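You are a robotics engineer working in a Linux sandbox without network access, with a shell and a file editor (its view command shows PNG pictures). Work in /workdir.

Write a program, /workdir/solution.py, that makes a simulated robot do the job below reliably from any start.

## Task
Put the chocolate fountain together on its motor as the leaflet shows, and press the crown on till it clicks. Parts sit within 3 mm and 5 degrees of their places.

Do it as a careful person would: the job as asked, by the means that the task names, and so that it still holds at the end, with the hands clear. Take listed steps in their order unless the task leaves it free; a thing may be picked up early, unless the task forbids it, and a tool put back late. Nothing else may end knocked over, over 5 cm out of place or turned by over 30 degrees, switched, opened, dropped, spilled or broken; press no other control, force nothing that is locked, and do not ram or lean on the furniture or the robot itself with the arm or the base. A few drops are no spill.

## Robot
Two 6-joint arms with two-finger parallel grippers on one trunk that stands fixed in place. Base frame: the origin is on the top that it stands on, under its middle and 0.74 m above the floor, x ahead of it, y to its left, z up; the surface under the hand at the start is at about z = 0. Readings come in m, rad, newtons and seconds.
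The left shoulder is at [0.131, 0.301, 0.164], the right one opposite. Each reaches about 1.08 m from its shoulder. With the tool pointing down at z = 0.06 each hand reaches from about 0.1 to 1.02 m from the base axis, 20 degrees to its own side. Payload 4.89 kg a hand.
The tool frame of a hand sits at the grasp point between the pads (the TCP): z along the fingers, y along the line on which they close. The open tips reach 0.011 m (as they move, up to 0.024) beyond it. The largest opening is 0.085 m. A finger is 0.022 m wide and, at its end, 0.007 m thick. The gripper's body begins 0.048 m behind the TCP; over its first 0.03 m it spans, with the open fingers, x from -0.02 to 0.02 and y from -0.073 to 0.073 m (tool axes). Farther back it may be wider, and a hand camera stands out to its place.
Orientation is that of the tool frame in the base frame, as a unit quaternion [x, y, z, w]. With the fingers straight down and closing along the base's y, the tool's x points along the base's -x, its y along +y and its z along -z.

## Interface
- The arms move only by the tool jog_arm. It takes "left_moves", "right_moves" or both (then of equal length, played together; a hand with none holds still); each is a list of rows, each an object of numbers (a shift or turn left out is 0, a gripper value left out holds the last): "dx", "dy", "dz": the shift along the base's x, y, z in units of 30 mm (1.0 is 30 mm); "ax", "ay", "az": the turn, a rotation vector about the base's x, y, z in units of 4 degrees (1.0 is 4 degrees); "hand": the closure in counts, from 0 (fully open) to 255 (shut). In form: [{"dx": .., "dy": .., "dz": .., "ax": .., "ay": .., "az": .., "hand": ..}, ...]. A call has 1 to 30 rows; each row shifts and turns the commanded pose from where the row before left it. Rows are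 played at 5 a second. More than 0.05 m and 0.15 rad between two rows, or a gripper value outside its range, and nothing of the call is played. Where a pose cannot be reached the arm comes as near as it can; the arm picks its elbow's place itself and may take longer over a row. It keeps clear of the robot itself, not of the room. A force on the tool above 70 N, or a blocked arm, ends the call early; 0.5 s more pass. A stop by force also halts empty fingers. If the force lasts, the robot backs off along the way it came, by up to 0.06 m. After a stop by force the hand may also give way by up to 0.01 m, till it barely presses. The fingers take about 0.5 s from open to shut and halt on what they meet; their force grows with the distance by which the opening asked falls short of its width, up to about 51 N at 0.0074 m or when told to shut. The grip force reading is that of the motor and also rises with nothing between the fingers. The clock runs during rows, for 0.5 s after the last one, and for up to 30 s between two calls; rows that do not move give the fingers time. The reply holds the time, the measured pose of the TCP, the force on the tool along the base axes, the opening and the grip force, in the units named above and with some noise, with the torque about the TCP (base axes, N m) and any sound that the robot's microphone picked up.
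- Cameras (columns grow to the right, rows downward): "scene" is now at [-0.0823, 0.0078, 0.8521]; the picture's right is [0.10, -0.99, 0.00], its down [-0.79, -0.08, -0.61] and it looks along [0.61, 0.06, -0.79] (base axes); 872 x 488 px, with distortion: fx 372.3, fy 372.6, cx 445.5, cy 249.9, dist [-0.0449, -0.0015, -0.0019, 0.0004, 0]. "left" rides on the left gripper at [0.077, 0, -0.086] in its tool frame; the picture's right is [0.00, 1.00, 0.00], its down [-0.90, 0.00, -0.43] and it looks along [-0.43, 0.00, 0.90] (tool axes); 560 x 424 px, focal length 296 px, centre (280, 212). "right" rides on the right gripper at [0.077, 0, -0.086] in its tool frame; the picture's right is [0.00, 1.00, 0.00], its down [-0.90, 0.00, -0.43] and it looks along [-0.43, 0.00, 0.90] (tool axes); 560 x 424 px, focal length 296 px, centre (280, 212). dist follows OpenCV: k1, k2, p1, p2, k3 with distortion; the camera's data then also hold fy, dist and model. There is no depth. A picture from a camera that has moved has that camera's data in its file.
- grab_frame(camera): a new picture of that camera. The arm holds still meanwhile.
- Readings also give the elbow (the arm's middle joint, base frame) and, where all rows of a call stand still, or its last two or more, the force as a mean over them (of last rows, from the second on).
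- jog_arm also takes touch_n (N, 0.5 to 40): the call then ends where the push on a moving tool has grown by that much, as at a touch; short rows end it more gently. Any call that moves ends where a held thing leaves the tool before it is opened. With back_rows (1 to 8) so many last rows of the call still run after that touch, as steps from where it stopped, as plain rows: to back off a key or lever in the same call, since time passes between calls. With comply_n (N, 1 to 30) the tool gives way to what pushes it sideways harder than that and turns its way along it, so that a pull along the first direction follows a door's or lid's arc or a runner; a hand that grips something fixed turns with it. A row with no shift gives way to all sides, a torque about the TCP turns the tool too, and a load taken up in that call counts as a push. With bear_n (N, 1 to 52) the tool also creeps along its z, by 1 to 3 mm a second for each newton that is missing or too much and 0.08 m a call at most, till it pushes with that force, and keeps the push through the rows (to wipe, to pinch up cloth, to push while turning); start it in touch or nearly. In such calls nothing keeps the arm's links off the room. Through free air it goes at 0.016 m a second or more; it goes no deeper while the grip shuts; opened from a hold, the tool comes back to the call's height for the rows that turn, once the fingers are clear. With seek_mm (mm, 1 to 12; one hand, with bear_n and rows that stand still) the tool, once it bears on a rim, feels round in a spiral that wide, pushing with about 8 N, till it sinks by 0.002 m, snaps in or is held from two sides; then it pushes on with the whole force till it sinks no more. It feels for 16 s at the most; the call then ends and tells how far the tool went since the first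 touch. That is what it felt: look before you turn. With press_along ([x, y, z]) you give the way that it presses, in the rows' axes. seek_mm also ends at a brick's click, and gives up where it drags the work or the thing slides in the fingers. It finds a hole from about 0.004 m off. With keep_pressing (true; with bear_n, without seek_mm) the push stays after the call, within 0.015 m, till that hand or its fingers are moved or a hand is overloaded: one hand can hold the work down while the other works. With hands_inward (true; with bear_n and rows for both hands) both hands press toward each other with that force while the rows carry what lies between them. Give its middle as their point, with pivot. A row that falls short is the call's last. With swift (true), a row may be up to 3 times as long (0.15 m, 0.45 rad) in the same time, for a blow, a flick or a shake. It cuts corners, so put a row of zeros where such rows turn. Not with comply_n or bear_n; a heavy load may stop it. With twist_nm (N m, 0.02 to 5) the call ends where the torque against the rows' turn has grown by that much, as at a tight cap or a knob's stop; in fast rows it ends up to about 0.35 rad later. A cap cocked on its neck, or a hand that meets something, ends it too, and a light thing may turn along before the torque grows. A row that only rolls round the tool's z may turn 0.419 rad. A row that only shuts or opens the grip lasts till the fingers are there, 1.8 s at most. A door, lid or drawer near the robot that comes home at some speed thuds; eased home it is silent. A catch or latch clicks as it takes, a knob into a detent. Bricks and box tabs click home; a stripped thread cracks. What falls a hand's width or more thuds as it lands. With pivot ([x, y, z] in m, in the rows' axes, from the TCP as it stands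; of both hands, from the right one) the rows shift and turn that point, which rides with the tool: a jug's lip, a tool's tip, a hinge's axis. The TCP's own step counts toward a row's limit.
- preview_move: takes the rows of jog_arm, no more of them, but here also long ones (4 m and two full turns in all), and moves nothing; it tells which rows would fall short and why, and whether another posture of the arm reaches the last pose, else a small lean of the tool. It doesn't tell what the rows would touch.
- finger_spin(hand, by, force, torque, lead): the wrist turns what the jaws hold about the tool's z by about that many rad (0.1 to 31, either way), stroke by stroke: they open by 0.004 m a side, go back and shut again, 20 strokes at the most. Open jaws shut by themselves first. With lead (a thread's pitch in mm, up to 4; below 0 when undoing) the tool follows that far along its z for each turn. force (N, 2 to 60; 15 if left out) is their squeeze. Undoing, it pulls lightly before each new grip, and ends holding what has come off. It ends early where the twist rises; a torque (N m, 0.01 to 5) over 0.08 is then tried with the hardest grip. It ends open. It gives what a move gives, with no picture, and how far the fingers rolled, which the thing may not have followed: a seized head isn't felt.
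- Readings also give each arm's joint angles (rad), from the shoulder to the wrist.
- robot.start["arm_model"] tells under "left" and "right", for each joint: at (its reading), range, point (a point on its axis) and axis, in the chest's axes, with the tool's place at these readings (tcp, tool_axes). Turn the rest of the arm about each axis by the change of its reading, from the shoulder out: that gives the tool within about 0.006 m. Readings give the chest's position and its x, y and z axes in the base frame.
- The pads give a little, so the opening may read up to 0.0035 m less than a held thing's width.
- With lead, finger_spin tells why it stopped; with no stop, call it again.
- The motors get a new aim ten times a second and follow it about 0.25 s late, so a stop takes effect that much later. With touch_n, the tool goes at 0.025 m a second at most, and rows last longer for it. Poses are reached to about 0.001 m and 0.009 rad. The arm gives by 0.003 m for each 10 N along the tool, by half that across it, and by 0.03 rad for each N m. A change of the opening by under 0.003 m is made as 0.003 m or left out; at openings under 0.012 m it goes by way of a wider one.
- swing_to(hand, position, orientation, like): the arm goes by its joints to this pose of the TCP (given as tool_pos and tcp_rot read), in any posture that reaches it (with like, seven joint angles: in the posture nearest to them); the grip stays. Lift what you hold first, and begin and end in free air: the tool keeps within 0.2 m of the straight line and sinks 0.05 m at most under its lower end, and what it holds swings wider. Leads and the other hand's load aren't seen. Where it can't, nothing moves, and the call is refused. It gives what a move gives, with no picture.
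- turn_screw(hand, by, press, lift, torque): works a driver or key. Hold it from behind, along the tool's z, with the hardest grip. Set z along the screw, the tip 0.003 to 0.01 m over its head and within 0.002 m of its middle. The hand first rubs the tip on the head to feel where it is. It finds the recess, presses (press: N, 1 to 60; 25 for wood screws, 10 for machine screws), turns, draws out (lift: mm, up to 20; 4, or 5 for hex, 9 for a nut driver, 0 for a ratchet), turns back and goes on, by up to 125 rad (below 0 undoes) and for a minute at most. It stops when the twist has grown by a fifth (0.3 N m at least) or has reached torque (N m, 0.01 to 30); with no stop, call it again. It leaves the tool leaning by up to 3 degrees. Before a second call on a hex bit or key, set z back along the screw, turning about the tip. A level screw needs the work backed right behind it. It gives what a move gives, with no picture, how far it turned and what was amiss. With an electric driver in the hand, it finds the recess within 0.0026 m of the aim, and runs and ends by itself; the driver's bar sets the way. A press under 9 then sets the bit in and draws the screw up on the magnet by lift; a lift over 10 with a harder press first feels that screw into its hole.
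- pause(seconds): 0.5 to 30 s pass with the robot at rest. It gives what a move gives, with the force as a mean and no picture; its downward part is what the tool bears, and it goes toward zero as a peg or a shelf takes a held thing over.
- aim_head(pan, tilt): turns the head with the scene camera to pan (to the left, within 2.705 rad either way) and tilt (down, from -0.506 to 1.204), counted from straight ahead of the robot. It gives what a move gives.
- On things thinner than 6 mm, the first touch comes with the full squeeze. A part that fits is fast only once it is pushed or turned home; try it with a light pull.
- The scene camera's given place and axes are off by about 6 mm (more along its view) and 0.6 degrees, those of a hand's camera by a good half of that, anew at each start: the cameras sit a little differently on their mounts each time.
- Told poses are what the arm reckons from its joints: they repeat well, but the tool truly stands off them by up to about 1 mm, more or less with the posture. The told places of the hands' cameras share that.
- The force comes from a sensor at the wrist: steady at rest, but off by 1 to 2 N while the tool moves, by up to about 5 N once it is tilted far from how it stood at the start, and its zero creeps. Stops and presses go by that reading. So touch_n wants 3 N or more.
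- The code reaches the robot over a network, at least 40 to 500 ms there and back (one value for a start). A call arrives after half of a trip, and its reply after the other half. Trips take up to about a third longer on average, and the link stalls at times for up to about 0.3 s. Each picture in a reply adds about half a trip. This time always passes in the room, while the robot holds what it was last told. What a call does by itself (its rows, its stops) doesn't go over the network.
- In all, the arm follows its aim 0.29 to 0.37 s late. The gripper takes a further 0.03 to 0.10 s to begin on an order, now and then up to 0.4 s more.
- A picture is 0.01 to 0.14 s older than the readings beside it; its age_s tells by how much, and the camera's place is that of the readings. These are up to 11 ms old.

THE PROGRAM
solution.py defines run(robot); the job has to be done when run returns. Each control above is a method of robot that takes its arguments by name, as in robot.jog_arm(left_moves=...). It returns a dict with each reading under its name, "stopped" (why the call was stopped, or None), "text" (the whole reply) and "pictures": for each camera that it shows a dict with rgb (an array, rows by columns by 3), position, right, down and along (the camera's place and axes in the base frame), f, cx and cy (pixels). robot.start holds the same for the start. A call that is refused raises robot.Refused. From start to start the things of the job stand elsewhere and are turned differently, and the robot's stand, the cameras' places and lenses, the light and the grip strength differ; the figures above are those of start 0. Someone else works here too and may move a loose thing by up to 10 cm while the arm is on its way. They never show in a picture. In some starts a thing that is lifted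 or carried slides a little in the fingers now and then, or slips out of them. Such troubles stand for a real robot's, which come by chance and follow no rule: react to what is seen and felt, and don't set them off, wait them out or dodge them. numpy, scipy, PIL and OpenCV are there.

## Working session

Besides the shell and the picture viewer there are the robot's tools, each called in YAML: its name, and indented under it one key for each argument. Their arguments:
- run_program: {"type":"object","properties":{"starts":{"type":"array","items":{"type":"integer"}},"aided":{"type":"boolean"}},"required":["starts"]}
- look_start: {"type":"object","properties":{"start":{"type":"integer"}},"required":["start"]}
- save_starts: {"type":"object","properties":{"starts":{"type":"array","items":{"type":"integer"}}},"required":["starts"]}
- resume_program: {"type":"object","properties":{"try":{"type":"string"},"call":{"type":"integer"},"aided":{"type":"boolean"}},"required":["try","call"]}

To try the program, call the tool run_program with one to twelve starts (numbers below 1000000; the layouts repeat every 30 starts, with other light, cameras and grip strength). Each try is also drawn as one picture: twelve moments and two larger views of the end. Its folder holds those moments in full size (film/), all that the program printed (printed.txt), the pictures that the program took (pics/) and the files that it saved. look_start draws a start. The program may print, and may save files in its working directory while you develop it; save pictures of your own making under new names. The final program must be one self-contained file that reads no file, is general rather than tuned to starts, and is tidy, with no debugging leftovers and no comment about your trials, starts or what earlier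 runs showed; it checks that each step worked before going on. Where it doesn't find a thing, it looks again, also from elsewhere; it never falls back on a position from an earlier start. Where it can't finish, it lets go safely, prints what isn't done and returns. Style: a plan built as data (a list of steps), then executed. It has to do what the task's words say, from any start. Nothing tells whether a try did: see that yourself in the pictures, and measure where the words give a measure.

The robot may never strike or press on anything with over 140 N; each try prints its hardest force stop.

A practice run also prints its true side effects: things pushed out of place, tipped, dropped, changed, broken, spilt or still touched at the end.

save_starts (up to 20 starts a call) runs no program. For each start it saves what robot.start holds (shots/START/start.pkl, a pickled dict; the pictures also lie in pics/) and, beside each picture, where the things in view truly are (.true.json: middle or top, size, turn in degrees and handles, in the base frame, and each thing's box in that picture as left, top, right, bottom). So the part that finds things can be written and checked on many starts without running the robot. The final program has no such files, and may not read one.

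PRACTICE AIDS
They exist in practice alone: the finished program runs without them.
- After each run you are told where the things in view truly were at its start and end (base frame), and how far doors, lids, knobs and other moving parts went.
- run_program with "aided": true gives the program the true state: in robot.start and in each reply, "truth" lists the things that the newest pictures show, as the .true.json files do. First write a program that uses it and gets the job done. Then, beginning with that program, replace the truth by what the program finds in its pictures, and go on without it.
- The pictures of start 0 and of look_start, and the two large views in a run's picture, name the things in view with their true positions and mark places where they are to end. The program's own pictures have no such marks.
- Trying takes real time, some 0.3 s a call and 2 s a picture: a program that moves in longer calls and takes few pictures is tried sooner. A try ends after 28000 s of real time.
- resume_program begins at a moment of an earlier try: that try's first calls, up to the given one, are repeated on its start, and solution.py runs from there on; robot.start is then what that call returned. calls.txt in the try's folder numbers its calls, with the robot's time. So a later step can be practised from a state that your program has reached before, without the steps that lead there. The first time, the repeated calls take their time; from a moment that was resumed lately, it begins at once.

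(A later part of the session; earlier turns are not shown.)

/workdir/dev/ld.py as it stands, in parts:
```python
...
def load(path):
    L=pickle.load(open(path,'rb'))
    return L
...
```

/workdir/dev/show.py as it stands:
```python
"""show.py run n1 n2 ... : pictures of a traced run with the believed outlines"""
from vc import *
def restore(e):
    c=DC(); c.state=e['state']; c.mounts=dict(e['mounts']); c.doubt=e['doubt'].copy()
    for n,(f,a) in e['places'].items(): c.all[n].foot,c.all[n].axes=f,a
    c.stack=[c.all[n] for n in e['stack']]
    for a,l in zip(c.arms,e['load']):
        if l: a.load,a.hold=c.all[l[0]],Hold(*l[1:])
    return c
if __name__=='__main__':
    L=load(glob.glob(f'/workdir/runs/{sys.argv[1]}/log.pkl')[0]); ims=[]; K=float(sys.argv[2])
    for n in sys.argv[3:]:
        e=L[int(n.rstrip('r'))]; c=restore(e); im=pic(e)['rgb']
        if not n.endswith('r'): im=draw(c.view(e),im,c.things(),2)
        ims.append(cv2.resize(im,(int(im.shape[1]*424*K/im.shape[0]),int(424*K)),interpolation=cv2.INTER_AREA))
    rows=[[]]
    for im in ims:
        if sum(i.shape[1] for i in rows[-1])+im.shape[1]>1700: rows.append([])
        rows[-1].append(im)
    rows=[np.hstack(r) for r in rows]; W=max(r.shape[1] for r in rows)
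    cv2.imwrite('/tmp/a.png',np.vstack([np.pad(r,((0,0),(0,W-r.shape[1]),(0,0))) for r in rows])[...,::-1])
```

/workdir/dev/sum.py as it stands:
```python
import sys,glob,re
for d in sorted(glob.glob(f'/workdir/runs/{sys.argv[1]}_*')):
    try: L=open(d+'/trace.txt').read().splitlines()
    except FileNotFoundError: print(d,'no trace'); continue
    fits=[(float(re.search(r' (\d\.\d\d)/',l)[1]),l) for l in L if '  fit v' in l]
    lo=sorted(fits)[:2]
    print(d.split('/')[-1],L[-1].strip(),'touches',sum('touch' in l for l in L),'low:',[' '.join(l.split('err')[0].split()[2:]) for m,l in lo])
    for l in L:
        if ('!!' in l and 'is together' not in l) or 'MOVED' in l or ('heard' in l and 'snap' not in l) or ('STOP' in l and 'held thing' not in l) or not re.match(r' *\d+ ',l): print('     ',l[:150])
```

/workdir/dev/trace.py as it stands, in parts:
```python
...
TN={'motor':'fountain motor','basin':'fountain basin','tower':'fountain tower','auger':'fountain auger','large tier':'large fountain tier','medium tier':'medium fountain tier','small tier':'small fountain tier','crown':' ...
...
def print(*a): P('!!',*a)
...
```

run_program:
  starts: [68,70,71,72,73,75,77,78,79,81,82,83]
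  aided: true

```text
start 68: the program ran to its end; ended at 665 s after 209 calls; force stops 0; side effects: choc tower on the floor; picture: runs/016_start68/film.png
truly, at the start (base frame, m): fountain motor middle [0.491, -0.019, 0.042], turned 98.0 degrees; fountain basin middle [0.48, -0.218, 0.028], turned 89.0 degrees; fountain tower middle [0.693, -0.15, 0.083], turned -20.0 degrees; fountain auger middle [0.619, -0.33, 0.097], turned 89.0 degrees; large fountain tier middle [0.481, 0.362, 0.026], turned 89.0 degrees; medium fountain tier middle [0.675, 0.349, 0.026], turned -10.0 degrees; small fountain tier middle [0.417, 0.136, 0.026], turned 43.0 degrees; fountain crown middle [0.67, 0.098, 0.022], turned -52.0 degrees; auger stand middle [0.619, -0.33, 0.026], turned 89.0 degrees; grey prep board middle [0.538, 0.031, 0.004], turned 89.0 degrees; fountain leaflet middle [0.214, -0.05, 0.133], turned 85.0 degrees
truly, at the end (base frame, m): fountain motor middle [0.491, -0.019, 0.042], turned 98.0 degrees; fountain basin middle [0.491, -0.019, 0.084], turned 111.0 degrees; fountain tower middle [1.583, -0.1, -0.72], turned 155.0 degrees; fountain auger middle [0.618, -0.331, 0.097], turned 88.0 degrees; large fountain tier middle [0.481, 0.362, 0.026], turned 89.0 degrees; medium fountain tier middle [0.675, 0.349, 0.026], turned -10.0 degrees; small fountain tier middle [0.417, 0.136, 0.026], turned 43.0 degrees; fountain crown middle [0.67, 0.098, 0.022], turned -52.0 degrees; fountain leaflet middle [0.214, -0.05, 0.133], turned 85.0 degrees; auger stand middle [0.618, -0.332, 0.026], turned 88.0 degrees

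start 70: the program ran to its end; ended at 443 s after 267 calls; force stops 0; side effects: none; picture: runs/016_start70/film.png
truly, at the start (base frame, m): fountain motor middle [0.489, 0.039, 0.042], turned 89.0 degrees; fountain basin middle [0.47, -0.158, 0.028], turned 180.0 degrees; fountain tower middle [0.635, -0.052, 0.083], turned 120.0 degrees; fountain auger middle [0.609, -0.323, 0.097], turned 89.0 degrees; large fountain tier middle [0.477, 0.408, 0.026], turned -92.0 degrees; medium fountain tier middle [0.595, 0.194, 0.026], turned -160.0 degrees; small fountain tier middle [0.414, 0.211, 0.026], turned -112.0 degrees; fountain crown middle [0.64, 0.332, 0.022], turned 165.0 degrees; grey prep board middle [0.529, 0.039, 0.004], turned 89.0 degrees; auger stand middle [0.609, -0.323, 0.026], turned 89.0 degrees; fountain leaflet middle [0.205, -0.084, 0.133], turned 87.0 degrees
truly, at the end (base frame, m): fountain motor middle [0.489, 0.039, 0.042], turned 89.0 degrees; fountain basin middle [0.491, 0.04, 0.084], turned -160.0 degrees; fountain tower middle [0.491, 0.04, 0.153], turned 130.0 degrees; fountain auger middle [0.492, 0.04, 0.163], turned 104.0 degrees; large fountain tier middle [0.492, 0.04, 0.133], turned -132.0 degrees; medium fountain tier middle [0.491, 0.039, 0.163], turned -170.0 degrees; small fountain tier middle [0.491, 0.039, 0.191], turned -132.0 degrees; fountain crown middle [0.491, 0.04, 0.23], turned 135.0 degrees

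start 71: the program ran to its end; ended at 406 s after 237 calls; force stops 0; side effects: none; picture: runs/016_start71/film.png
truly, at the start (base frame, m): fountain motor middle [0.48, 0.026, 0.042], turned -59.0 degrees; fountain basin middle [0.473, -0.194, 0.028], turned 91.0 degrees; fountain tower middle [0.683, -0.203, 0.083], turned -13.0 degrees; fountain auger middle [0.615, -0.301, 0.097], turned 91.0 degrees; large fountain tier middle [0.537, 0.483, 0.026], turned 172.0 degrees; medium fountain tier middle [0.628, 0.321, 0.026], turned 163.0 degrees; small fountain tier middle [0.363, 0.34, 0.026], turned -143.0 degrees; fountain crown middle [0.655, 0.119, 0.022], turned -70.0 degrees; auger stand middle [0.615, -0.301, 0.026], turned 91.0 degrees; grey prep board middle [0.523, 0.057, 0.004], turned 91.0 degrees; fountain leaflet middle [0.209, -0.081, 0.133], turned 96.0 degrees
truly, at the end (base frame, m): fountain motor middle [0.48, 0.026, 0.042], turned -59.0 degrees; fountain basin middle [0.479, 0.026, 0.084], turned 111.0 degrees; fountain tower middle [0.479, 0.026, 0.153], turned 17.0 degrees; fountain auger middle [0.48, 0.027, 0.163], turned 128.0 degrees; large fountain tier middle [0.479, 0.026, 0.133], turned 122.0 degrees; medium fountain tier middle [0.479, 0.026, 0.163], turned 133.0 degrees; small fountain tier middle [0.479, 0.026, 0.191], turned 157.0 degrees; fountain crown middle [0.479, 0.026, 0.23], turned -79.0 degrees; fountain leaflet middle [0.209, -0.081, 0.133], turned 96.0 degrees; auger stand middle [0.615, -0.301, 0.026], turned 91.0 degrees

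start 72: the program ran to its end; ended at 410 s after 250 calls; force stops 0; side effects: none; picture: runs/016_start72/film.png
truly, at the start (base frame, m): fountain motor middle [0.528, -0.076, 0.042], turned 152.0 degrees; fountain basin middle [0.483, -0.267, 0.028], turned 90.0 degrees; fountain tower middle [0.624, 0.07, 0.083], turned -8.0 degrees; fountain auger middle [0.622, -0.378, 0.097], turned 90.0 degrees; large fountain tier middle [0.483, 0.313, 0.026], turned 90.0 degrees; medium fountain tier middle [0.64, 0.242, 0.026], turned -5.0 degrees; small fountain tier middle [0.467, 0.094, 0.026], turned -4.0 degrees; fountain crown middle [0.585, 0.369, 0.022], turned -171.0 degrees; auger stand middle [0.622, -0.378, 0.026], turned 90.0 degrees; grey prep board middle [0.54, -0.017, 0.004], turned 90.0 degrees; fountain leaflet middle [0.23, -0.164, 0.133], turned 86.0 degrees
truly, at the end (base frame, m): fountain motor middle [0.528, -0.076, 0.042], turned 152.0 degrees; fountain basin middle [0.528, -0.075, 0.084], turned 109.0 degrees; fountain tower middle [0.527, -0.075, 0.153], turned -18.0 degrees; fountain auger middle [0.528, -0.075, 0.163], turned 124.0 degrees; large fountain tier middle [0.527, -0.075, 0.133], turned 39.0 degrees; medium fountain tier middle [0.527, -0.075, 0.163], turned -34.0 degrees; small fountain tier middle [0.528, -0.075, 0.191], turned -23.0 degrees; fountain crown middle [0.527, -0.075, 0.23], turned 149.0 degrees; fountain leaflet middle [0.23, -0.164, 0.133], turned 86.0 degrees

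start 73: the program ran to its end; ended at 440 s after 231 calls; force stops 0; side effects: none; picture: runs/016_start73/film.png
truly, at the start (base frame, m): fountain motor middle [0.491, 0.011, 0.042], turned -29.0 degrees; fountain basin middle [0.487, -0.208, 0.028], turned 90.0 degrees; fountain tower middle [0.67, 0.094, 0.083], turned -180.0 degrees; fountain auger middle [0.627, -0.318, 0.097], turned 90.0 degrees; large fountain tier middle [0.482, 0.372, 0.026], turned 90.0 degrees; medium fountain tier middle [0.602, 0.218, 0.026], turned -103.0 degrees; small fountain tier middle [0.4, 0.193, 0.026], turned -164.0 degrees; fountain crown middle [0.584, 0.33, 0.022], turned -2.0 degrees; grey prep board middle [0.542, 0.042, 0.004], turned 90.0 degrees; auger stand middle [0.627, -0.318, 0.026], turned 90.0 degrees; fountain leaflet middle [0.208, -0.141, 0.133], turned 94.0 degrees
truly, at the end (base frame, m): fountain motor middle [0.491, 0.011, 0.042], turned -29.0 degrees; fountain basin middle [0.492, 0.011, 0.084], turned 110.0 degrees; fountain tower middle [0.491, 0.011, 0.153], turned 170.0 degrees; fountain auger middle [0.493, 0.011, 0.163], turned 125.0 degrees; large fountain tier middle [0.492, 0.011, 0.133], turned 40.0 degrees; medium fountain tier middle [0.491, 0.012, 0.163], turned -93.0 degrees; small fountain tier middle [0.491, 0.012, 0.191], turned 176.0 degrees; fountain crown middle [0.491, 0.011, 0.23], turned -42.0 degrees; fountain leaflet middle [0.208, -0.141, 0.133], turned 94.0 degrees

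start 75: the program ran to its end; ended at 436 s after 251 calls; force stops 0; side effects: none; picture: runs/016_start75/film.png
truly, at the start (base frame, m): fountain motor middle [0.658, -0.022, 0.042], turned -86.0 degrees; fountain basin middle [0.483, -0.28, 0.028], turned 90.0 degrees; fountain tower middle [0.612, -0.218, 0.083], turned -12.0 degrees; fountain auger middle [0.622, -0.391, 0.097], turned 90.0 degrees; large fountain tier middle [0.483, 0.3, 0.026], turned 90.0 degrees; medium fountain tier middle [0.668, 0.159, 0.026], turned 103.0 degrees; small fountain tier middle [0.381, 0.14, 0.026], turned -108.0 degrees; fountain crown middle [0.619, 0.341, 0.022], turned -148.0 degrees; grey prep board middle [0.54, -0.03, 0.004], turned 90.0 degrees; fountain leaflet middle [0.237, -0.182, 0.133], turned 86.0 degrees; auger stand middle [0.622, -0.391, 0.026], turned 90.0 degrees
truly, at the end (base frame, m): fountain motor middle [0.658, -0.022, 0.042], turned -86.0 degrees; fountain basin middle [0.659, -0.023, 0.084], turned 119.0 degrees; fountain tower middle [0.66, -0.024, 0.153], turned 8.0 degrees; fountain auger middle [0.661, -0.024, 0.163], turned 119.0 degrees; large fountain tier middle [0.659, -0.023, 0.133], turned 49.0 degrees; medium fountain tier middle [0.66, -0.024, 0.163], turned 94.0 degrees; small fountain tier middle [0.66, -0.024, 0.191], turned -118.0 degrees; fountain crown middle [0.66, -0.024, 0.23], turned -178.0 degrees; fountain leaflet middle [0.237, -0.182, 0.133], turned 86.0 degrees

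start 77: the program ran to its end; ended at 488 s after 258 calls; force stops 0; side effects: none; picture: runs/016_start77/film.png
truly, at the start (base frame, m): fountain motor middle [0.493, 0.031, 0.042], turned -80.0 degrees; fountain basin middle [0.485, -0.2, 0.028], turned 90.0 degrees; fountain tower middle [0.534, -0.346, 0.083], turned 93.0 degrees; fountain auger middle [0.625, -0.31, 0.097], turned 90.0 degrees; large fountain tier middle [0.48, 0.38, 0.026], turned 90.0 degrees; medium fountain tier middle [0.564, 0.216, 0.026], turned 43.0 degrees; small fountain tier middle [0.418, 0.247, 0.026], turned 157.0 degrees; fountain crown middle [0.592, 0.4, 0.022], turned -162.0 degrees; fountain leaflet middle [0.193, -0.135, 0.133], turned 86.0 degrees; grey prep board middle [0.54, 0.05, 0.004], turned 90.0 degrees
truly, at the end (base frame, m): fountain motor middle [0.493, 0.031, 0.042], turned -80.0 degrees; fountain basin middle [0.494, 0.031, 0.084], turned 114.0 degrees; fountain tower middle [0.494, 0.031, 0.153], turned 102.0 degrees; fountain auger middle [0.495, 0.032, 0.163], turned 106.0 degrees; large fountain tier middle [0.494, 0.031, 0.133], turned 37.0 degrees; medium fountain tier middle [0.494, 0.031, 0.163], turned 22.0 degrees; small fountain tier middle [0.494, 0.031, 0.191], turned 127.0 degrees; fountain crown middle [0.494, 0.031, 0.23], turned 159.0 degrees

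start 78: the program ran to its end; ended at 479 s after 238 calls; force stops 0; side effects: none; picture: runs/016_start78/film.png
truly, at the start (base frame, m): fountain motor middle [0.472, 0.039, 0.042], turned 34.0 degrees; fountain basin middle [0.485, -0.2, 0.028], turned 90.0 degrees; fountain tower middle [0.699, 0.148, 0.083], turned 13.0 degrees; fountain auger middle [0.625, -0.31, 0.097], turned 90.0 degrees; large fountain tier middle [0.463, 0.477, 0.026], turned 15.0 degrees; medium fountain tier middle [0.628, 0.376, 0.026], turned 176.0 degrees; small fountain tier middle [0.371, 0.212, 0.026], turned -136.0 degrees; fountain crown middle [0.497, 0.192, 0.022], turned -82.0 degrees; grey prep board middle [0.54, 0.05, 0.004], turned 90.0 degrees; auger stand middle [0.625, -0.31, 0.026], turned 90.0 degrees; fountain leaflet middle [0.188, -0.132, 0.133], turned 89.0 degrees
truly, at the end (base frame, m): fountain motor middle [0.472, 0.039, 0.042], turned 34.0 degrees; fountain basin middle [0.472, 0.039, 0.084], turned 111.0 degrees; fountain tower middle [0.472, 0.039, 0.153], turned -6.0 degrees; fountain auger middle [0.473, 0.038, 0.163], turned 105.0 degrees; large fountain tier middle [0.473, 0.039, 0.133], turned -45.0 degrees; medium fountain tier middle [0.473, 0.038, 0.163], turned 136.0 degrees; small fountain tier middle [0.472, 0.039, 0.191], turned -166.0 degrees; fountain crown middle [0.472, 0.039, 0.23], turned -102.0 degrees

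start 79: the program ran to its end; ended at 378 s after 194 calls; force stops 0; side effects: none; picture: runs/016_start79/film.png
truly, at the start (base frame, m): fountain motor middle [0.56, 0.01, 0.042], turned -100.0 degrees; fountain basin middle [0.438, -0.249, 0.028], turned 90.0 degrees; fountain tower middle [0.584, -0.219, 0.083], turned -105.0 degrees; fountain auger middle [0.579, -0.358, 0.097], turned 90.0 degrees; large fountain tier middle [0.458, 0.42, 0.026], turned -72.0 degrees; medium fountain tier middle [0.592, 0.207, 0.026], turned -103.0 degrees; small fountain tier middle [0.387, -0.003, 0.026], turned -96.0 degrees; fountain crown middle [0.625, 0.364, 0.022], turned -44.0 degrees; fountain leaflet middle [0.178, -0.115, 0.133], turned 89.0 degrees; grey prep board middle [0.491, 0.001, 0.004], turned 90.0 degrees; auger stand middle [0.579, -0.358, 0.026], turned 90.0 degrees
truly, at the end (base frame, m): fountain motor middle [0.56, 0.01, 0.042], turned -100.0 degrees; fountain basin middle [0.56, 0.009, 0.084], turned 110.0 degrees; fountain tower middle [0.56, 0.009, 0.153], turned -95.0 degrees; fountain auger middle [0.561, 0.009, 0.163], turned 114.0 degrees; large fountain tier middle [0.56, 0.01, 0.133], turned -132.0 degrees; medium fountain tier middle [0.56, 0.009, 0.163], turned -113.0 degrees; small fountain tier middle [0.387, -0.003, 0.026], turned -96.0 degrees; fountain crown middle [0.625, 0.364, 0.022], turned -44.0 degrees; grey prep board middle [0.491, 0.001, 0.004], turned 90.0 degrees

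start 81: the program ran to its end; ended at 678 s after 391 calls; force stops 0; side effects: none; picture: runs/016_start81/film.png
truly, at the start (base frame, m): fountain motor middle [0.514, 0.028, 0.042], turned -83.0 degrees; fountain basin middle [0.485, -0.2, 0.028], turned 90.0 degrees; fountain tower middle [0.537, -0.337, 0.083], turned -167.0 degrees; fountain auger middle [0.625, -0.31, 0.097], turned 90.0 degrees; large fountain tier middle [0.442, 0.47, 0.026], turned 18.0 degrees; medium fountain tier middle [0.673, 0.181, 0.026], turned 85.0 degrees; small fountain tier middle [0.437, 0.196, 0.026], turned -155.0 degrees; fountain crown middle [0.635, 0.425, 0.022], turned 43.0 degrees; auger stand middle [0.625, -0.31, 0.026], turned 90.0 degrees; grey prep board middle [0.54, 0.05, 0.004], turned 90.0 degrees; fountain leaflet middle [0.208, -0.044, 0.133], turned 101.0 degrees
truly, at the end (base frame, m): fountain motor middle [0.514, 0.028, 0.042], turned -83.0 degrees; fountain basin middle [0.514, 0.027, 0.084], turned 111.0 degrees; fountain tower middle [0.514, 0.028, 0.153], turned -122.0 degrees; fountain auger middle [0.514, 0.029, 0.163], turned 129.0 degrees; large fountain tier middle [0.514, 0.027, 0.133], turned -39.0 degrees; medium fountain tier middle [0.514, 0.027, 0.163], turned 75.0 degrees; small fountain tier middle [0.514, 0.028, 0.191], turned -178.0 degrees; fountain crown middle [0.514, 0.028, 0.23], turned -20.0 degrees; auger stand middle [0.625, -0.31, 0.026], turned 90.0 degrees

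start 82: the program ran to its end; ended at 514 s after 262 calls; force stops 0; side effects: none; picture: runs/016_start82/film.png
truly, at the start (base frame, m): fountain motor middle [0.573, 0.088, 0.042], turned 30.0 degrees; fountain basin middle [0.479, -0.182, 0.028], turned 90.0 degrees; fountain tower middle [0.473, -0.058, 0.083], turned 107.0 degrees; fountain auger middle [0.619, -0.292, 0.097], turned 90.0 degrees; large fountain tier middle [0.479, 0.425, 0.026], turned 156.0 degrees; medium fountain tier middle [0.549, 0.265, 0.026], turned 67.0 degrees; small fountain tier middle [0.385, 0.161, 0.026], turned 64.0 degrees; fountain crown middle [0.612, 0.441, 0.022], turned 113.0 degrees; grey prep board middle [0.534, 0.068, 0.004], turned 90.0 degrees; fountain leaflet middle [0.191, -0.076, 0.133], turned 91.0 degrees; auger stand middle [0.619, -0.292, 0.026], turned 90.0 degrees
truly, at the end (base frame, m): fountain motor middle [0.573, 0.088, 0.042], turned 30.0 degrees; fountain basin middle [0.573, 0.088, 0.084], turned 110.0 degrees; fountain tower middle [0.573, 0.088, 0.153], turned 117.0 degrees; fountain auger middle [0.574, 0.088, 0.163], turned 115.0 degrees; large fountain tier middle [0.573, 0.088, 0.133], turned 106.0 degrees; medium fountain tier middle [0.573, 0.088, 0.163], turned 50.0 degrees; small fountain tier middle [0.573, 0.088, 0.191], turned 53.0 degrees; fountain crown middle [0.573, 0.088, 0.23], turned 73.0 degrees

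start 83: the program ran to its end; ended at 432 s after 260 calls; force stops 0; side effects: none; picture: runs/016_start83/film.png
truly, at the start (base frame, m): fountain motor middle [0.537, -0.004, 0.042], turned 60.0 degrees; fountain basin middle [0.485, -0.224, 0.028], turned 90.0 degrees; fountain tower middle [0.708, -0.213, 0.083], turned 30.0 degrees; fountain auger middle [0.626, -0.334, 0.097], turned 90.0 degrees; large fountain tier middle [0.475, 0.442, 0.026], turned -77.0 degrees; medium fountain tier middle [0.66, 0.196, 0.026], turned 50.0 degrees; small fountain tier middle [0.402, 0.243, 0.026], turned -9.0 degrees; fountain crown middle [0.609, 0.442, 0.022], turned -31.0 degrees; fountain leaflet middle [0.235, -0.126, 0.133], turned 88.0 degrees; grey prep board middle [0.539, 0.026, 0.004], turned 90.0 degrees; auger stand middle [0.626, -0.334, 0.026], turned 90.0 degrees
truly, at the end (base frame, m): fountain motor middle [0.537, -0.004, 0.042], turned 60.0 degrees; fountain basin middle [0.537, -0.004, 0.084], turned 110.0 degrees; fountain tower middle [0.537, -0.004, 0.153], turned 50.0 degrees; fountain auger middle [0.538, -0.003, 0.163], turned 122.0 degrees; large fountain tier middle [0.536, -0.003, 0.133], turned -134.0 degrees; medium fountain tier middle [0.537, -0.003, 0.163], turned 29.0 degrees; small fountain tier middle [0.537, -0.003, 0.191], turned -49.0 degrees; fountain crown middle [0.537, -0.004, 0.23], turned -82.0 degrees; fountain leaflet middle [0.235, -0.126, 0.133], turned 88.0 degrees
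```

```bash
cd /workdir; python dev/sum.py 016
```

```text
016_start68 665 END cpu 1877 82 pictures touches 2 low: ['v24 basin+ 0.39/561', 'v78 tower 0.39/49']
         77 !! Trouble in the step 'put the basin on the motor': the basin slipped out of the fingers
        175 !! Trouble in the step 'put the tower on the basin': the tower slipped out of the fingers
        177   heard thud, thud, thud, thud
        340 !! Trouble in the step 'find all things': not found: tower
        528 !! Trouble in the step 'find all things': not found: tower
        665 !! Trouble in the step 'put the tower on the basin': the tower cannot be got at
        665 !! Trouble in the step 'put the tower on the basin': the tower cannot be got at
        665 !! Trouble in the step 'put the tower on the basin': the tower cannot be got at
        665 !! Trouble in the step 'put the tower on the basin': the tower cannot be got at
        665 !! Trouble in the step 'put the tower on the basin': the tower cannot be got at
        665 !! Trouble in the step 'put the tower on the basin': the tower cannot be got at
        665 !! Trouble in the step 'put the tower on the basin': the tower cannot be got at
        665 !! Not done: put the tower on the basin; put the auger on the tower; put the large tier on the tower; put the medium tier on the tower; put the 
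016_start70 443 END cpu 78 73 pictures touches 8 low: ['v9 basin 0.09/960', 'v31 auger 0.43/259']
         70   MOVED fountain basin [0.47, -0.158, 0.028] [0.487, -0.221, 0.028] 0
         70 !! Trouble in the step 'put the basin on the motor': the basin is not where it was
016_start71 406 END cpu 72 66 pictures touches 8 low: ['v0 auger 0.39/383', 'v27 auger 0.44/427']
016_start72 410 END cpu 70 66 pictures touches 8 low: ['v0 auger 0.50/397', 'v11 motor 0.50/125']
016_start73 439 END cpu 72 66 pictures touches 8 low: ['v0 auger 0.47/229', 'v27 auger 0.47/414']
016_start75 435 END cpu 79 73 pictures touches 8 low: ['v9 basin 0.08/1028', 'v31 auger 0.43/268']
         71   MOVED fountain basin [0.483, -0.28, 0.028] [0.472, -0.365, 0.028] 0
         71 !! Trouble in the step 'put the basin on the motor': the basin is not where it was
016_start77 487 END cpu 84 74 pictures touches 8 low: ['v0 auger 0.42/150', 'v67 crown 0.46/415']
        121   heard thud
        121 !! Trouble in the step 'put the tower on the basin': the tower slipped out of the fingers
016_start78 479 END cpu 69 66 pictures touches 8 low: ['v0 auger 0.39/164', 'v24 auger 0.43/266']
016_start79 378 END cpu 69 48 pictures touches 6 low: ['v46 tower+ 0.40/229', 'v25 auger 0.41/272']
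        363 !! Trouble in the step 'put the small tier on the tower': the left arm has no free way
        369 !! Trouble in the step 'put the small tier on the tower': the left arm has no free way
        370 !! Trouble in the step 'put the small tier on the tower': the left arm has no free way
        372 !! Trouble in the step 'put the small tier on the tower': the left arm has no free way
        373 !! Trouble in the step 'put the small tier on the tower': the left arm has no free way
        375 !! Trouble in the step 'put the small tier on the tower': the left arm has no free way
        376 !! Trouble in the step 'put the small tier on the tower': the left arm has no free way
        378 !! Trouble in the step 'put the small tier on the tower': the left arm has no free way
        378 !! Not done: put the small tier on the tower; put the crown on the tower; press the crown on till it clicks; look the fountain over and take the
016_start81 678 END cpu 108 109 pictures touches 10 low: ['v9 basin 0.08/768', 'v93 crown 0.31/330']
         70   MOVED fountain basin [0.485, -0.2, 0.028] [0.579, -0.179, 0.028] 0
         70 !! Trouble in the step 'put the basin on the motor': the basin is not where it was
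        258   heard thud
        258 !! Trouble in the step 'put the large tier on the tower': the large tier slipped out of the fingers
        446   heard thud
        446 !! Trouble in the step 'put the crown on the tower': the crown slipped out of the fingers
        564 !! The crown does not go down to its seat as it is held; it is set aside and taken anew.
016_start82 514 END cpu 74 74 pictures touches 8 low: ['v0 auger 0.42/164', 'v27 auger 0.48/396']
        301 !! Trouble in the step 'put the medium tier on the tower': the medium tier slipped out of the fingers
016_start83 432 END cpu 77 67 pictures touches 9 low: ['v0 auger 0.42/334', 'v0 medium tier 0.44/667']
```

```bash
cd /workdir; sed -n 14,62p runs/016_start68/trace.txt | cut -c1-150; cat runs/016_start68/calls.txt | sed -n 52,66p | cut -c1-220
```

```text
   25   fit v0 tower+ 0.71/7918 err [0.2 0.1 0.1] tilt 0.0/0 
   25   fit v0 crown 0.66/453 err [ 1.4  0.7 -0. ] tilt 0.0/0 0.66 0.66 0.35 0.34
   25   fit v0 tower+ 0.71/8369 err [0.3 0.2 0.1] tilt 0.1/0 
   25   fit v0 auger 0.51/377 err [-0.8  1.6  0. ] tilt 0.0/0 0.51
   25   fit v0 tower+ 0.70/8707 err [0.4 0.2 0.2] tilt 0.1/0 
   25   fit v0 leaflet 0.82/804 err [-0.9  1.5  0.5] tilt 0.1/0 0.82 0.56 0.48 0.46
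   25   fit v0 basin+ 0.71/9522 err [ 0.7  1.2 -0.1] tilt 0.1/0 
   25 == put the basin on the motor cpu 53
   64   fit v7 motor 0.71/831 err [ 1.3  0.4 -0.3] tilt 0.0/0 
   64   grasp right basin [-10.   -0.1 -15. ] axis [ -0.    0.1 100. ]
   66   fit v8 basin 0.79/971 err [ 0.7  0.3 -0.2] tilt 0.1/0 
   70   fit v9 basin 0.78/1114 err [ 0.6  0.2 -0.3] tilt 0.1/0 
   72   fit v10 basin 0.76/1033 err [ 0.7  0.5 -0.3] tilt 0.1/0 
   77   STOP stopped in row 3 (right hand): the held thing left the tool; the commanded pose is now the measured 
   77 !! Trouble in the step 'put the basin on the motor': the basin slipped out of the fingers
   85 == find all things cpu 54
  102   fit v11 basin 0.76/2113 err [0.3 0.9 0. ] tilt 0.0/0 0.76 0.76 0.76 0.76
  102 == put the basin on the motor cpu 57
  110   fit v15 motor 0.72/832 err [ 1.1  0.7 -0.5] tilt 0.0/0 
  110   grasp right basin [-10.  -0. -15.] axis [ -0.   0. 100.]
  112   fit v16 basin 0.79/972 err [0.3 0.6 0. ] tilt 0.0/0 
  114   fit v17 basin 0.79/1113 err [ 0.4  0.7 -0.2] tilt 0.0/0 
  117   fit v18 basin 0.77/1040 err [ 0.3  0.7 -0.2] tilt 0.0/0 
  125   fit v20 leaflet 0.80/365 err [0.4 1.8 2. ] tilt 0.2/0 
  125   fit v19 basin 0.80/991 err [ 1.2  0.1 -0.2] tilt 0.2/0 0.80 0.80
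  125   fit v19 motor 0.62/172 err [ 1.6  0.4 -0.4] tilt 0.0/0 
  128   fit v21 basin 0.80/994 err [0.4 0.  0.3] tilt 0.4/0 0.80 0.80
  128   fit v21 motor 0.67/42 err [ 1.4  0.1 -0.3] tilt 0.0/0 
  135   touch [0.2 0.5 3. ] [ 0.1 -0.8 -1.6]
  136   fit v22 basin 0.80/994 err [0.8 0.3 0.2] tilt 0.2/0 0.80 0.80
  136   fit v22 motor 0.67/46 err [ 1.6  0.3 -0.3] tilt 0.0/0 
  148   touch [-0.4  0.3  0.4] [ 1.1 -0.5 -2. ]
  151   fit v23 basin+ 0.78/1008 err [ 1.2  0.5 -0.1] tilt 0.0/0 
  151   fit v23 basin 0.79/966 err [ 1.2  0.5 -0.1] tilt 0.0/0 
  151 == put the tower on the basin cpu 60
  161   fit v24 basin+ 0.39/561 err [ 1.6  1.1 -0. ] tilt 0.0/0 
  161   grasp left tower [-30.    0.1 -25. ] axis [ -0.1  -0.1 100. ]
  163   fit v25 tower 0.64/381 err [1.5 0.2 0. ] tilt 0.1/0 
  166   fit v26 tower 0.61/465 err [ 1.7  0.1 -0.1] tilt 0.1/0 
  168   fit v27 tower 0.63/556 err [ 1.6  0.1 -0. ] tilt 0.1/0 
  175   STOP stopped in row 7 (left hand): the held thing left the tool; the commanded pose is now the measured o
  175 !! Trouble in the step 'put the tower on the basin': the tower slipped out of the fingers
  177   heard thud, thud, thud, thud
  179 == find all things cpu 62
  340 !! Trouble in the step 'find all things': not found: tower
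  340 == find all things cpu 822
  528 !! Trouble in the step 'find all things': not found: tower
  528 == find all things cpu 1622
  665   fit v78 tower 0.39/49 err [-1352.    186.5   795. ] tilt 0.0/95 0.39 0.37 0.34 0.34
52 124.8 s grab_frame
53 125.0 s grab_frame
54 126.8 s jog_arm
55 128.1 s jog_arm
56 128.2 s grab_frame
57 129.7 s jog_arm
58 132.9 s jog_arm
59 133.8 s jog_arm
60 135.3 s jog_arm
61 136.5 s jog_arm
62 136.6 s grab_frame
63 138.0 s jog_arm
64 139.0 s jog_arm
65 139.9 s jog_arm
66 140.9 s jog_arm
```

View /workdir/runs/016_start68/film.png

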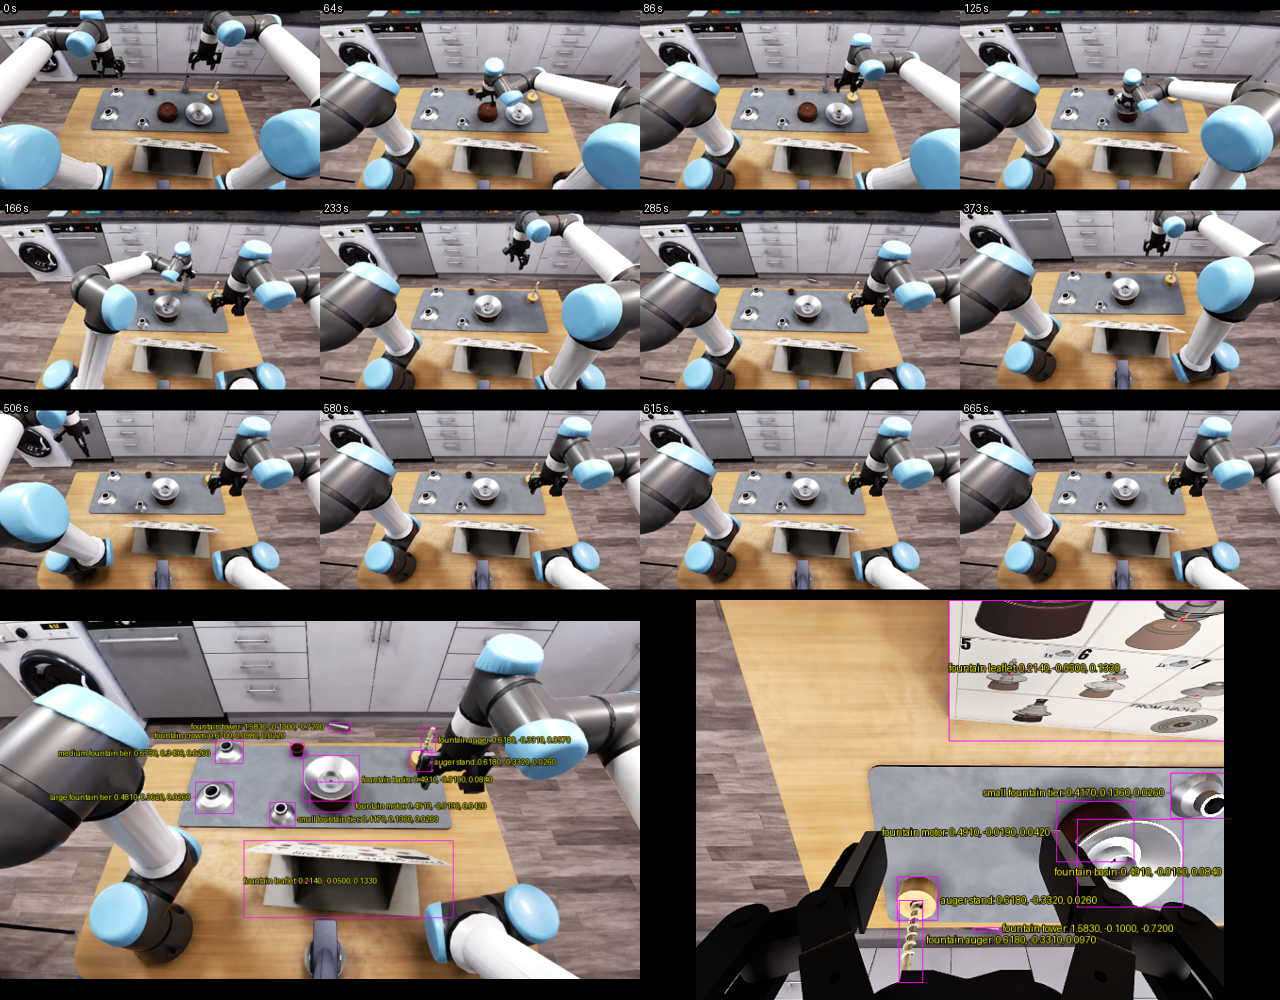

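```bash
cd /workdir; cat > dev/slips.py <<'E'
from show import *
import re
for d in sorted(sum((glob.glob(f'/workdir/runs/{a}_*') for a in sys.argv[1:]),[])):
    T=open(d+'/trace.txt').read().splitlines()
    if not any('slipped' in l or 'MOVED' in l for l in T): continue
    L=load(d+'/log.pkl')
    for i,l in enumerate(T):
        if 'MOVED' in l: print(d[-11:],l[:90])
        m=re.search(r'the ([a-z ]+?) slipped',l.split(':')[-1])
        if not m: continue
        t=float(l.split()[0]); name=m[1]; before=[e for e in L if e['state']['time_s']<t-.5][-1]; after=[e for e in L if e['state']['time_s']>t+.5]
        a=after[min(3,len(after)-1)]['T'][TN[name]]; b=before['T'][TN[name]]
        print(d[-11:],name,'t',t,'since last pic',round(t-before['state']['time_s']),[x.split('STOP')[1][11:30] for x in T[i-2:i] if 'STOP' in x],'thud' if any('thud' in x for x in T[i-2:i+2]) else '',b['centre'],'->',a['centre'],'tilt',a['tilt'])
E
cd dev; python slips.py 013 014 015 016; cd ..; tail -42 runs/016_start79/trace.txt | head -16 | cut -c1-150
```

```text
  260   fit v34 large tier 0.64/573 err [-1.3  0.1 -0.1] tilt 0.1/0 
  263   fit v35 large tier 0.59/494 err [-1.2 -0.1  0. ] tilt 0.1/0 
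  275   fit v37 leaflet 0.78/348 err [0.6 1.1 3.6] tilt 0.2/0 
  275   fit v36 large tier 0.49/434 err [ 0.1  0.3 -0. ] tilt 0.3/0 0.49 0.49
  275   fit v36 tower+ 0.56/515 err [0.6 0.9 1. ] tilt 0.1/0 
  289   fit v38 large tier 0.52/259 err [ 0.1  0.5 -0.6] tilt 0.4/0 0.53 0.52
  289   fit v38 tower+ 0.55/361 err [0.5 0.6 0.8] tilt 0.1/0 
  299   touch [-0.2  0.1 -0.9] [1.1 0.9 0.9]
  303   fit v39 tower+ 0.54/1070 err [-0.3  0.5  0.3] tilt 0.1/0 
  303   fit v39 large tier 0.56/388 err [0.1 0.3 0.6] tilt 0.0/0 
  303 == put the medium tier on the tower cpu 65
  307   fit v40 tower+ 0.57/717 err [-0.1  0.7  0.6] tilt 0.1/0 
  307   grasp left medium tier [50.   0.1 60. ] axis [  0.1  -0.1 100. ]
  311   fit v41 medium tier 0.64/417 err [-0.5  0.3 -0.3] tilt 0.1/0 
  314   fit v42 medium tier 0.62/505 err [-0.4  0.4 -0.2] tilt 0.1/0 
  318   fit v43 medium tier 0.63/467 err [-0.4  0.2 -0.1] tilt 0.1/0 Traceback (most recent call last):
  File "/workdir/dev/slips.py", line 4, in <module>
    T=open(d+'/trace.txt').read().splitlines()
      ~~~~^^^^^^^^^^^^^^^^
FileNotFoundError: [Errno 2] No such file or directory: '/workdir/runs/013_start0/trace.txt'
```

```bash
cd /workdir/dev; python slips.py 014 015 016; cd ..; tail -22 runs/016_start79/trace.txt | head -10 | cut -c1-150; grep -n "crown" runs/016_start81/trace.txt | tail -42 | cut -c1-140 | head -34
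```

```text
014_start43   225   MOVED large fountain tier [0.482, 0.372, 0.026] [0.467, 0.306, 0.026] 0
014_start43 large tier t 278.0 since last pic 5 [' row 3 (left hand):']  [0.467, 0.306, 0.026] -> [0.469, 0.304, 0.026] tilt 0
014_start43 medium tier t 394.0 since last pic 7 [' row 6 (left hand):']  [0.602, 0.218, 0.026] -> [0.609, 0.173, 0.026] tilt 0
014_start44 crown t 342.0 since last pic 8 [' row 12 (left hand)'] thud [0.682, 0.326, 0.022] -> [0.618, 0.188, 0.022] tilt 180
014_start45 tower t 140.0 since last pic 6 [' row 4 (right hand)']  [0.612, -0.218, 0.083] -> [0.621, -0.21, 0.083] tilt 0
014_start45 large tier t 289.0 since last pic 5 [' row 3 (left hand):']  [0.483, 0.3, 0.026] -> [0.486, 0.301, 0.026] tilt 0
014_start46    77   MOVED fountain leaflet [0.214, -0.105, 0.133] [0.223, -0.105, 0.133] 0
014_start50    78   MOVED fountain basin [0.471, -0.175, 0.028] [0.55, -0.153, 0.028] 0
014_start50   316   MOVED fountain leaflet [0.22, 0.028, 0.133] [0.228, 0.029, 0.133] 0
014_start54   351   MOVED fountain crown [0.652, 0.266, 0.022] [0.618, 0.199, 0.022] 0
014_start56 small tier t 360.0 since last pic 5 [' row 3 (left hand):']  [0.159, 0.028, 0.026] -> [0.16, 0.027, 0.026] tilt 0
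014_start57    72   MOVED fountain basin [0.474, -0.258, 0.028] [0.468, -0.203, 0.028] 0
015_start46   141   MOVED fountain basin [0.485, -0.2, 0.028] [0.534, -0.152, 0.028] 0
016_start68 basin t 77.0 since last pic 5 [' row 3 (right hand)']  [0.48, -0.218, 0.028] -> [0.48, -0.218, 0.028] tilt 0
016_start68 tower t 175.0 since last pic 7 [' row 7 (left hand):'] thud [0.693, -0.15, 0.083] -> [1.583, -0.1, -0.72] tilt 95
016_start70    70   MOVED fountain basin [0.47, -0.158, 0.028] [0.487, -0.221, 0.028] 0
016_start75    71   MOVED fountain basin [0.483, -0.28, 0.028] [0.472, -0.365, 0.028] 0
016_start77 tower t 121.0 since last pic 7 [' row 11 (left hand)'] thud [0.534, -0.346, 0.083] -> [0.541, -0.151, 0.083] tilt 0
016_start81    70   MOVED fountain basin [0.485, -0.2, 0.028] [0.579, -0.179, 0.028] 0
016_start81 large tier t 258.0 since last pic 6 [' row 5 (left hand):'] thud [0.442, 0.47, 0.026] -> [0.463, 0.452, 0.026] tilt 0
016_start81 crown t 446.0 since last pic 9 [' row 16 (left hand)'] thud [0.635, 0.425, 0.022] -> [0.572, 0.138, 0.029] tilt 79
016_start82 medium tier t 301.0 since last pic 7 [' row 5 (left hand):']  [0.549, 0.265, 0.026] -> [0.548, 0.265, 0.026] tilt 0
  341   fit v46 tower+ 0.40/229 err [0.3 0.6 0.6] tilt 0.1/0 
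  356   touch [-0.3 -0.6 -0.3] [1.4 0.6 0.7]
  360   fit v47 tower+ 0.61/933 err [0.  0.9 0.6] tilt 0.1/0 
  360   fit v47 medium tier 0.61/359 err [-0.4  0.4  0.2] tilt 0.0/0 
  360 == put the small tier on the tower cpu 68
  363 !! Trouble in the step 'put the small tier on the tower': the left arm has no free way
  367 == put the small tier on the tower cpu 68
  369 !! Trouble in the step 'put the small tier on the tower': the left arm has no free way
  369 == put the small tier on the tower cpu 68
  370 !! Trouble in the step 'put the small tier on the tower': the left arm has no free way
15:   25   fit v0 crown 0.80/484 err [-1.1  1.3 -0.1] tilt 0.0/0 0.80 0.24 0.23 0.20
124:  423 == put the crown on the tower cpu 71
126:  429   grasp left crown [10.  0. -0.] axis [ -0.  -0. 100.]
127:  432   fit v71 crown 0.79/269 err [-0.7  0.  -0.3] tilt 0.0/0 
128:  435   fit v72 crown 0.78/344 err [-0.7 -0.  -0.4] tilt 0.0/0 
129:  437   fit v73 crown 0.71/465 err [-0.6 -0.1 -0.4] tilt 0.0/0 
132:  446 !! Trouble in the step 'put the crown on the tower': the crown slipped out of the fingers
134:  467   fit v74 crown 0.63/467 err [-1.2  0.5 -0.3] tilt 78.9/79 0.63 0.30 0.27 0.26
135:  467 == put the crown on the tower cpu 77
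136:  474   grasp left crown [75.5  0.  51.1] axis [-24.5 -95.   19.2]
137:  479   fit v78 crown 0.58/228 err [-0.9  0.8 -0.3] tilt 79.0/79 
138:  482   fit v79 crown 0.57/278 err [-0.7  0.7 -0.3] tilt 79.0/79 
139:  485   fit v80 crown 0.66/312 err [-0.7  0.6 -0.3] tilt 79.0/79 
141:  496   fit v81 crown 0.74/254 err [-0.5  0.6  0.1] tilt 78.6/79 0.74 0.69
144:  524   fit v82 crown 0.64/473 err [-0.3  1.   0.4] tilt 79.2/79 0.65 0.64 0.64 0.37
145:  524 == put the crown on the tower cpu 88
147:  536   grasp left crown [-107.4   -0.    34.2] axis [-29.3 -93.7  18.8]
148:  539   fit v87 crown 0.72/246 err [-0.9  1.   0.1] tilt 79.2/79 
149:  542   fit v88 crown 0.70/284 err [-1.   0.8 -0. ] tilt 79.2/79 
150:  545   fit v89 crown 0.67/358 err [-1.1  0.9  0.1] tilt 79.2/79 
152:  554   fit v90 crown 0.48/332 err [-0.8  1.3  1.2] tilt 3.5/7 0.48 0.33
154:  562   fit v92 crown 0.32/176 err [-1.5  1.7  0.3] tilt 0.4/8 0.35 0.32
155:  564 !! The crown does not go down to its seat as it is held; it is set aside and taken anew.
157:  575   fit v93 crown 0.31/330 err [-2.1  0.8  0.8] tilt 0.5/8 0.31 0.31
160:  603   fit v94 crown 0.84/523 err [-0.8  0.9 -0.1] tilt 0.0/0 0.84 0.84 0.84 0.84
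161:  603 == put the crown on the tower cpu 103
163:  613   grasp left crown [0. 0. 0.] axis [  0.  -0. 100.]
164:  617   fit v99 crown 0.80/268 err [-0.8  0.5 -0.3] tilt 0.0/0 
165:  620   fit v100 crown 0.78/366 err [-0.8  0.1 -0.3] tilt 0.0/0 
166:  622   fit v101 crown 0.70/459 err [-0.7  0.  -0.4] tilt 0.0/0 
168:  631   fit v102 crown 0.73/434 err [-0.6  0.3 -0.4] tilt 0.3/0 0.73 0.73
170:  638   fit v104 crown 0.72/437 err [-0.7  0.2 -0.6] tilt 0.3/1 0.72 0.72
174:  654   fit v105 crown 0.80/257 err [-0.9  0.5 -0.1] tilt 0.0/0 
175:  654 == press the crown on till it clicks cpu 106
```

```bash
cd /workdir; cat dev/lay.py; python - <<'E'
import pickle
st=pickle.load(open('shots/0/start.pkl','rb')); print([k for k in st])
E
```

```text
import json,numpy as np
def layout(s):
    T={}
    for ss in (s%30,s%30+30):
      for c in ['scene','left','right']:
        try:
            for t in json.load(open(f'/workdir/shots/{ss}/pics/000_{c}.true.json'))['things']: T[t['name']]=t
        except FileNotFoundError: pass
    out={}
    for n,t in T.items():
        k=n.replace('fountain','').replace('tier','').replace('auger stand','stand').strip()
        out[k]=np.array(t['centre'][:2]+[np.radians(t['yaw']-90)])
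    return out
['stopped', 'text', 'time_s', 'left_tool_pos', 'left_tcp_rot', 'left_force', 'left_moment', 'left_gripper_width', 'left_finger_force', 'left_joint angles', 'left_elbow', 'right_tool_pos', 'right_tcp_rot', 'right_force', 'right_moment', 'right_gripper_width', 'right_finger_force', 'right_joint angles', 'right_elbow', 'chest position', 'chest axes', 'head pan, tilt', 'pictures', 'arm_model']
```

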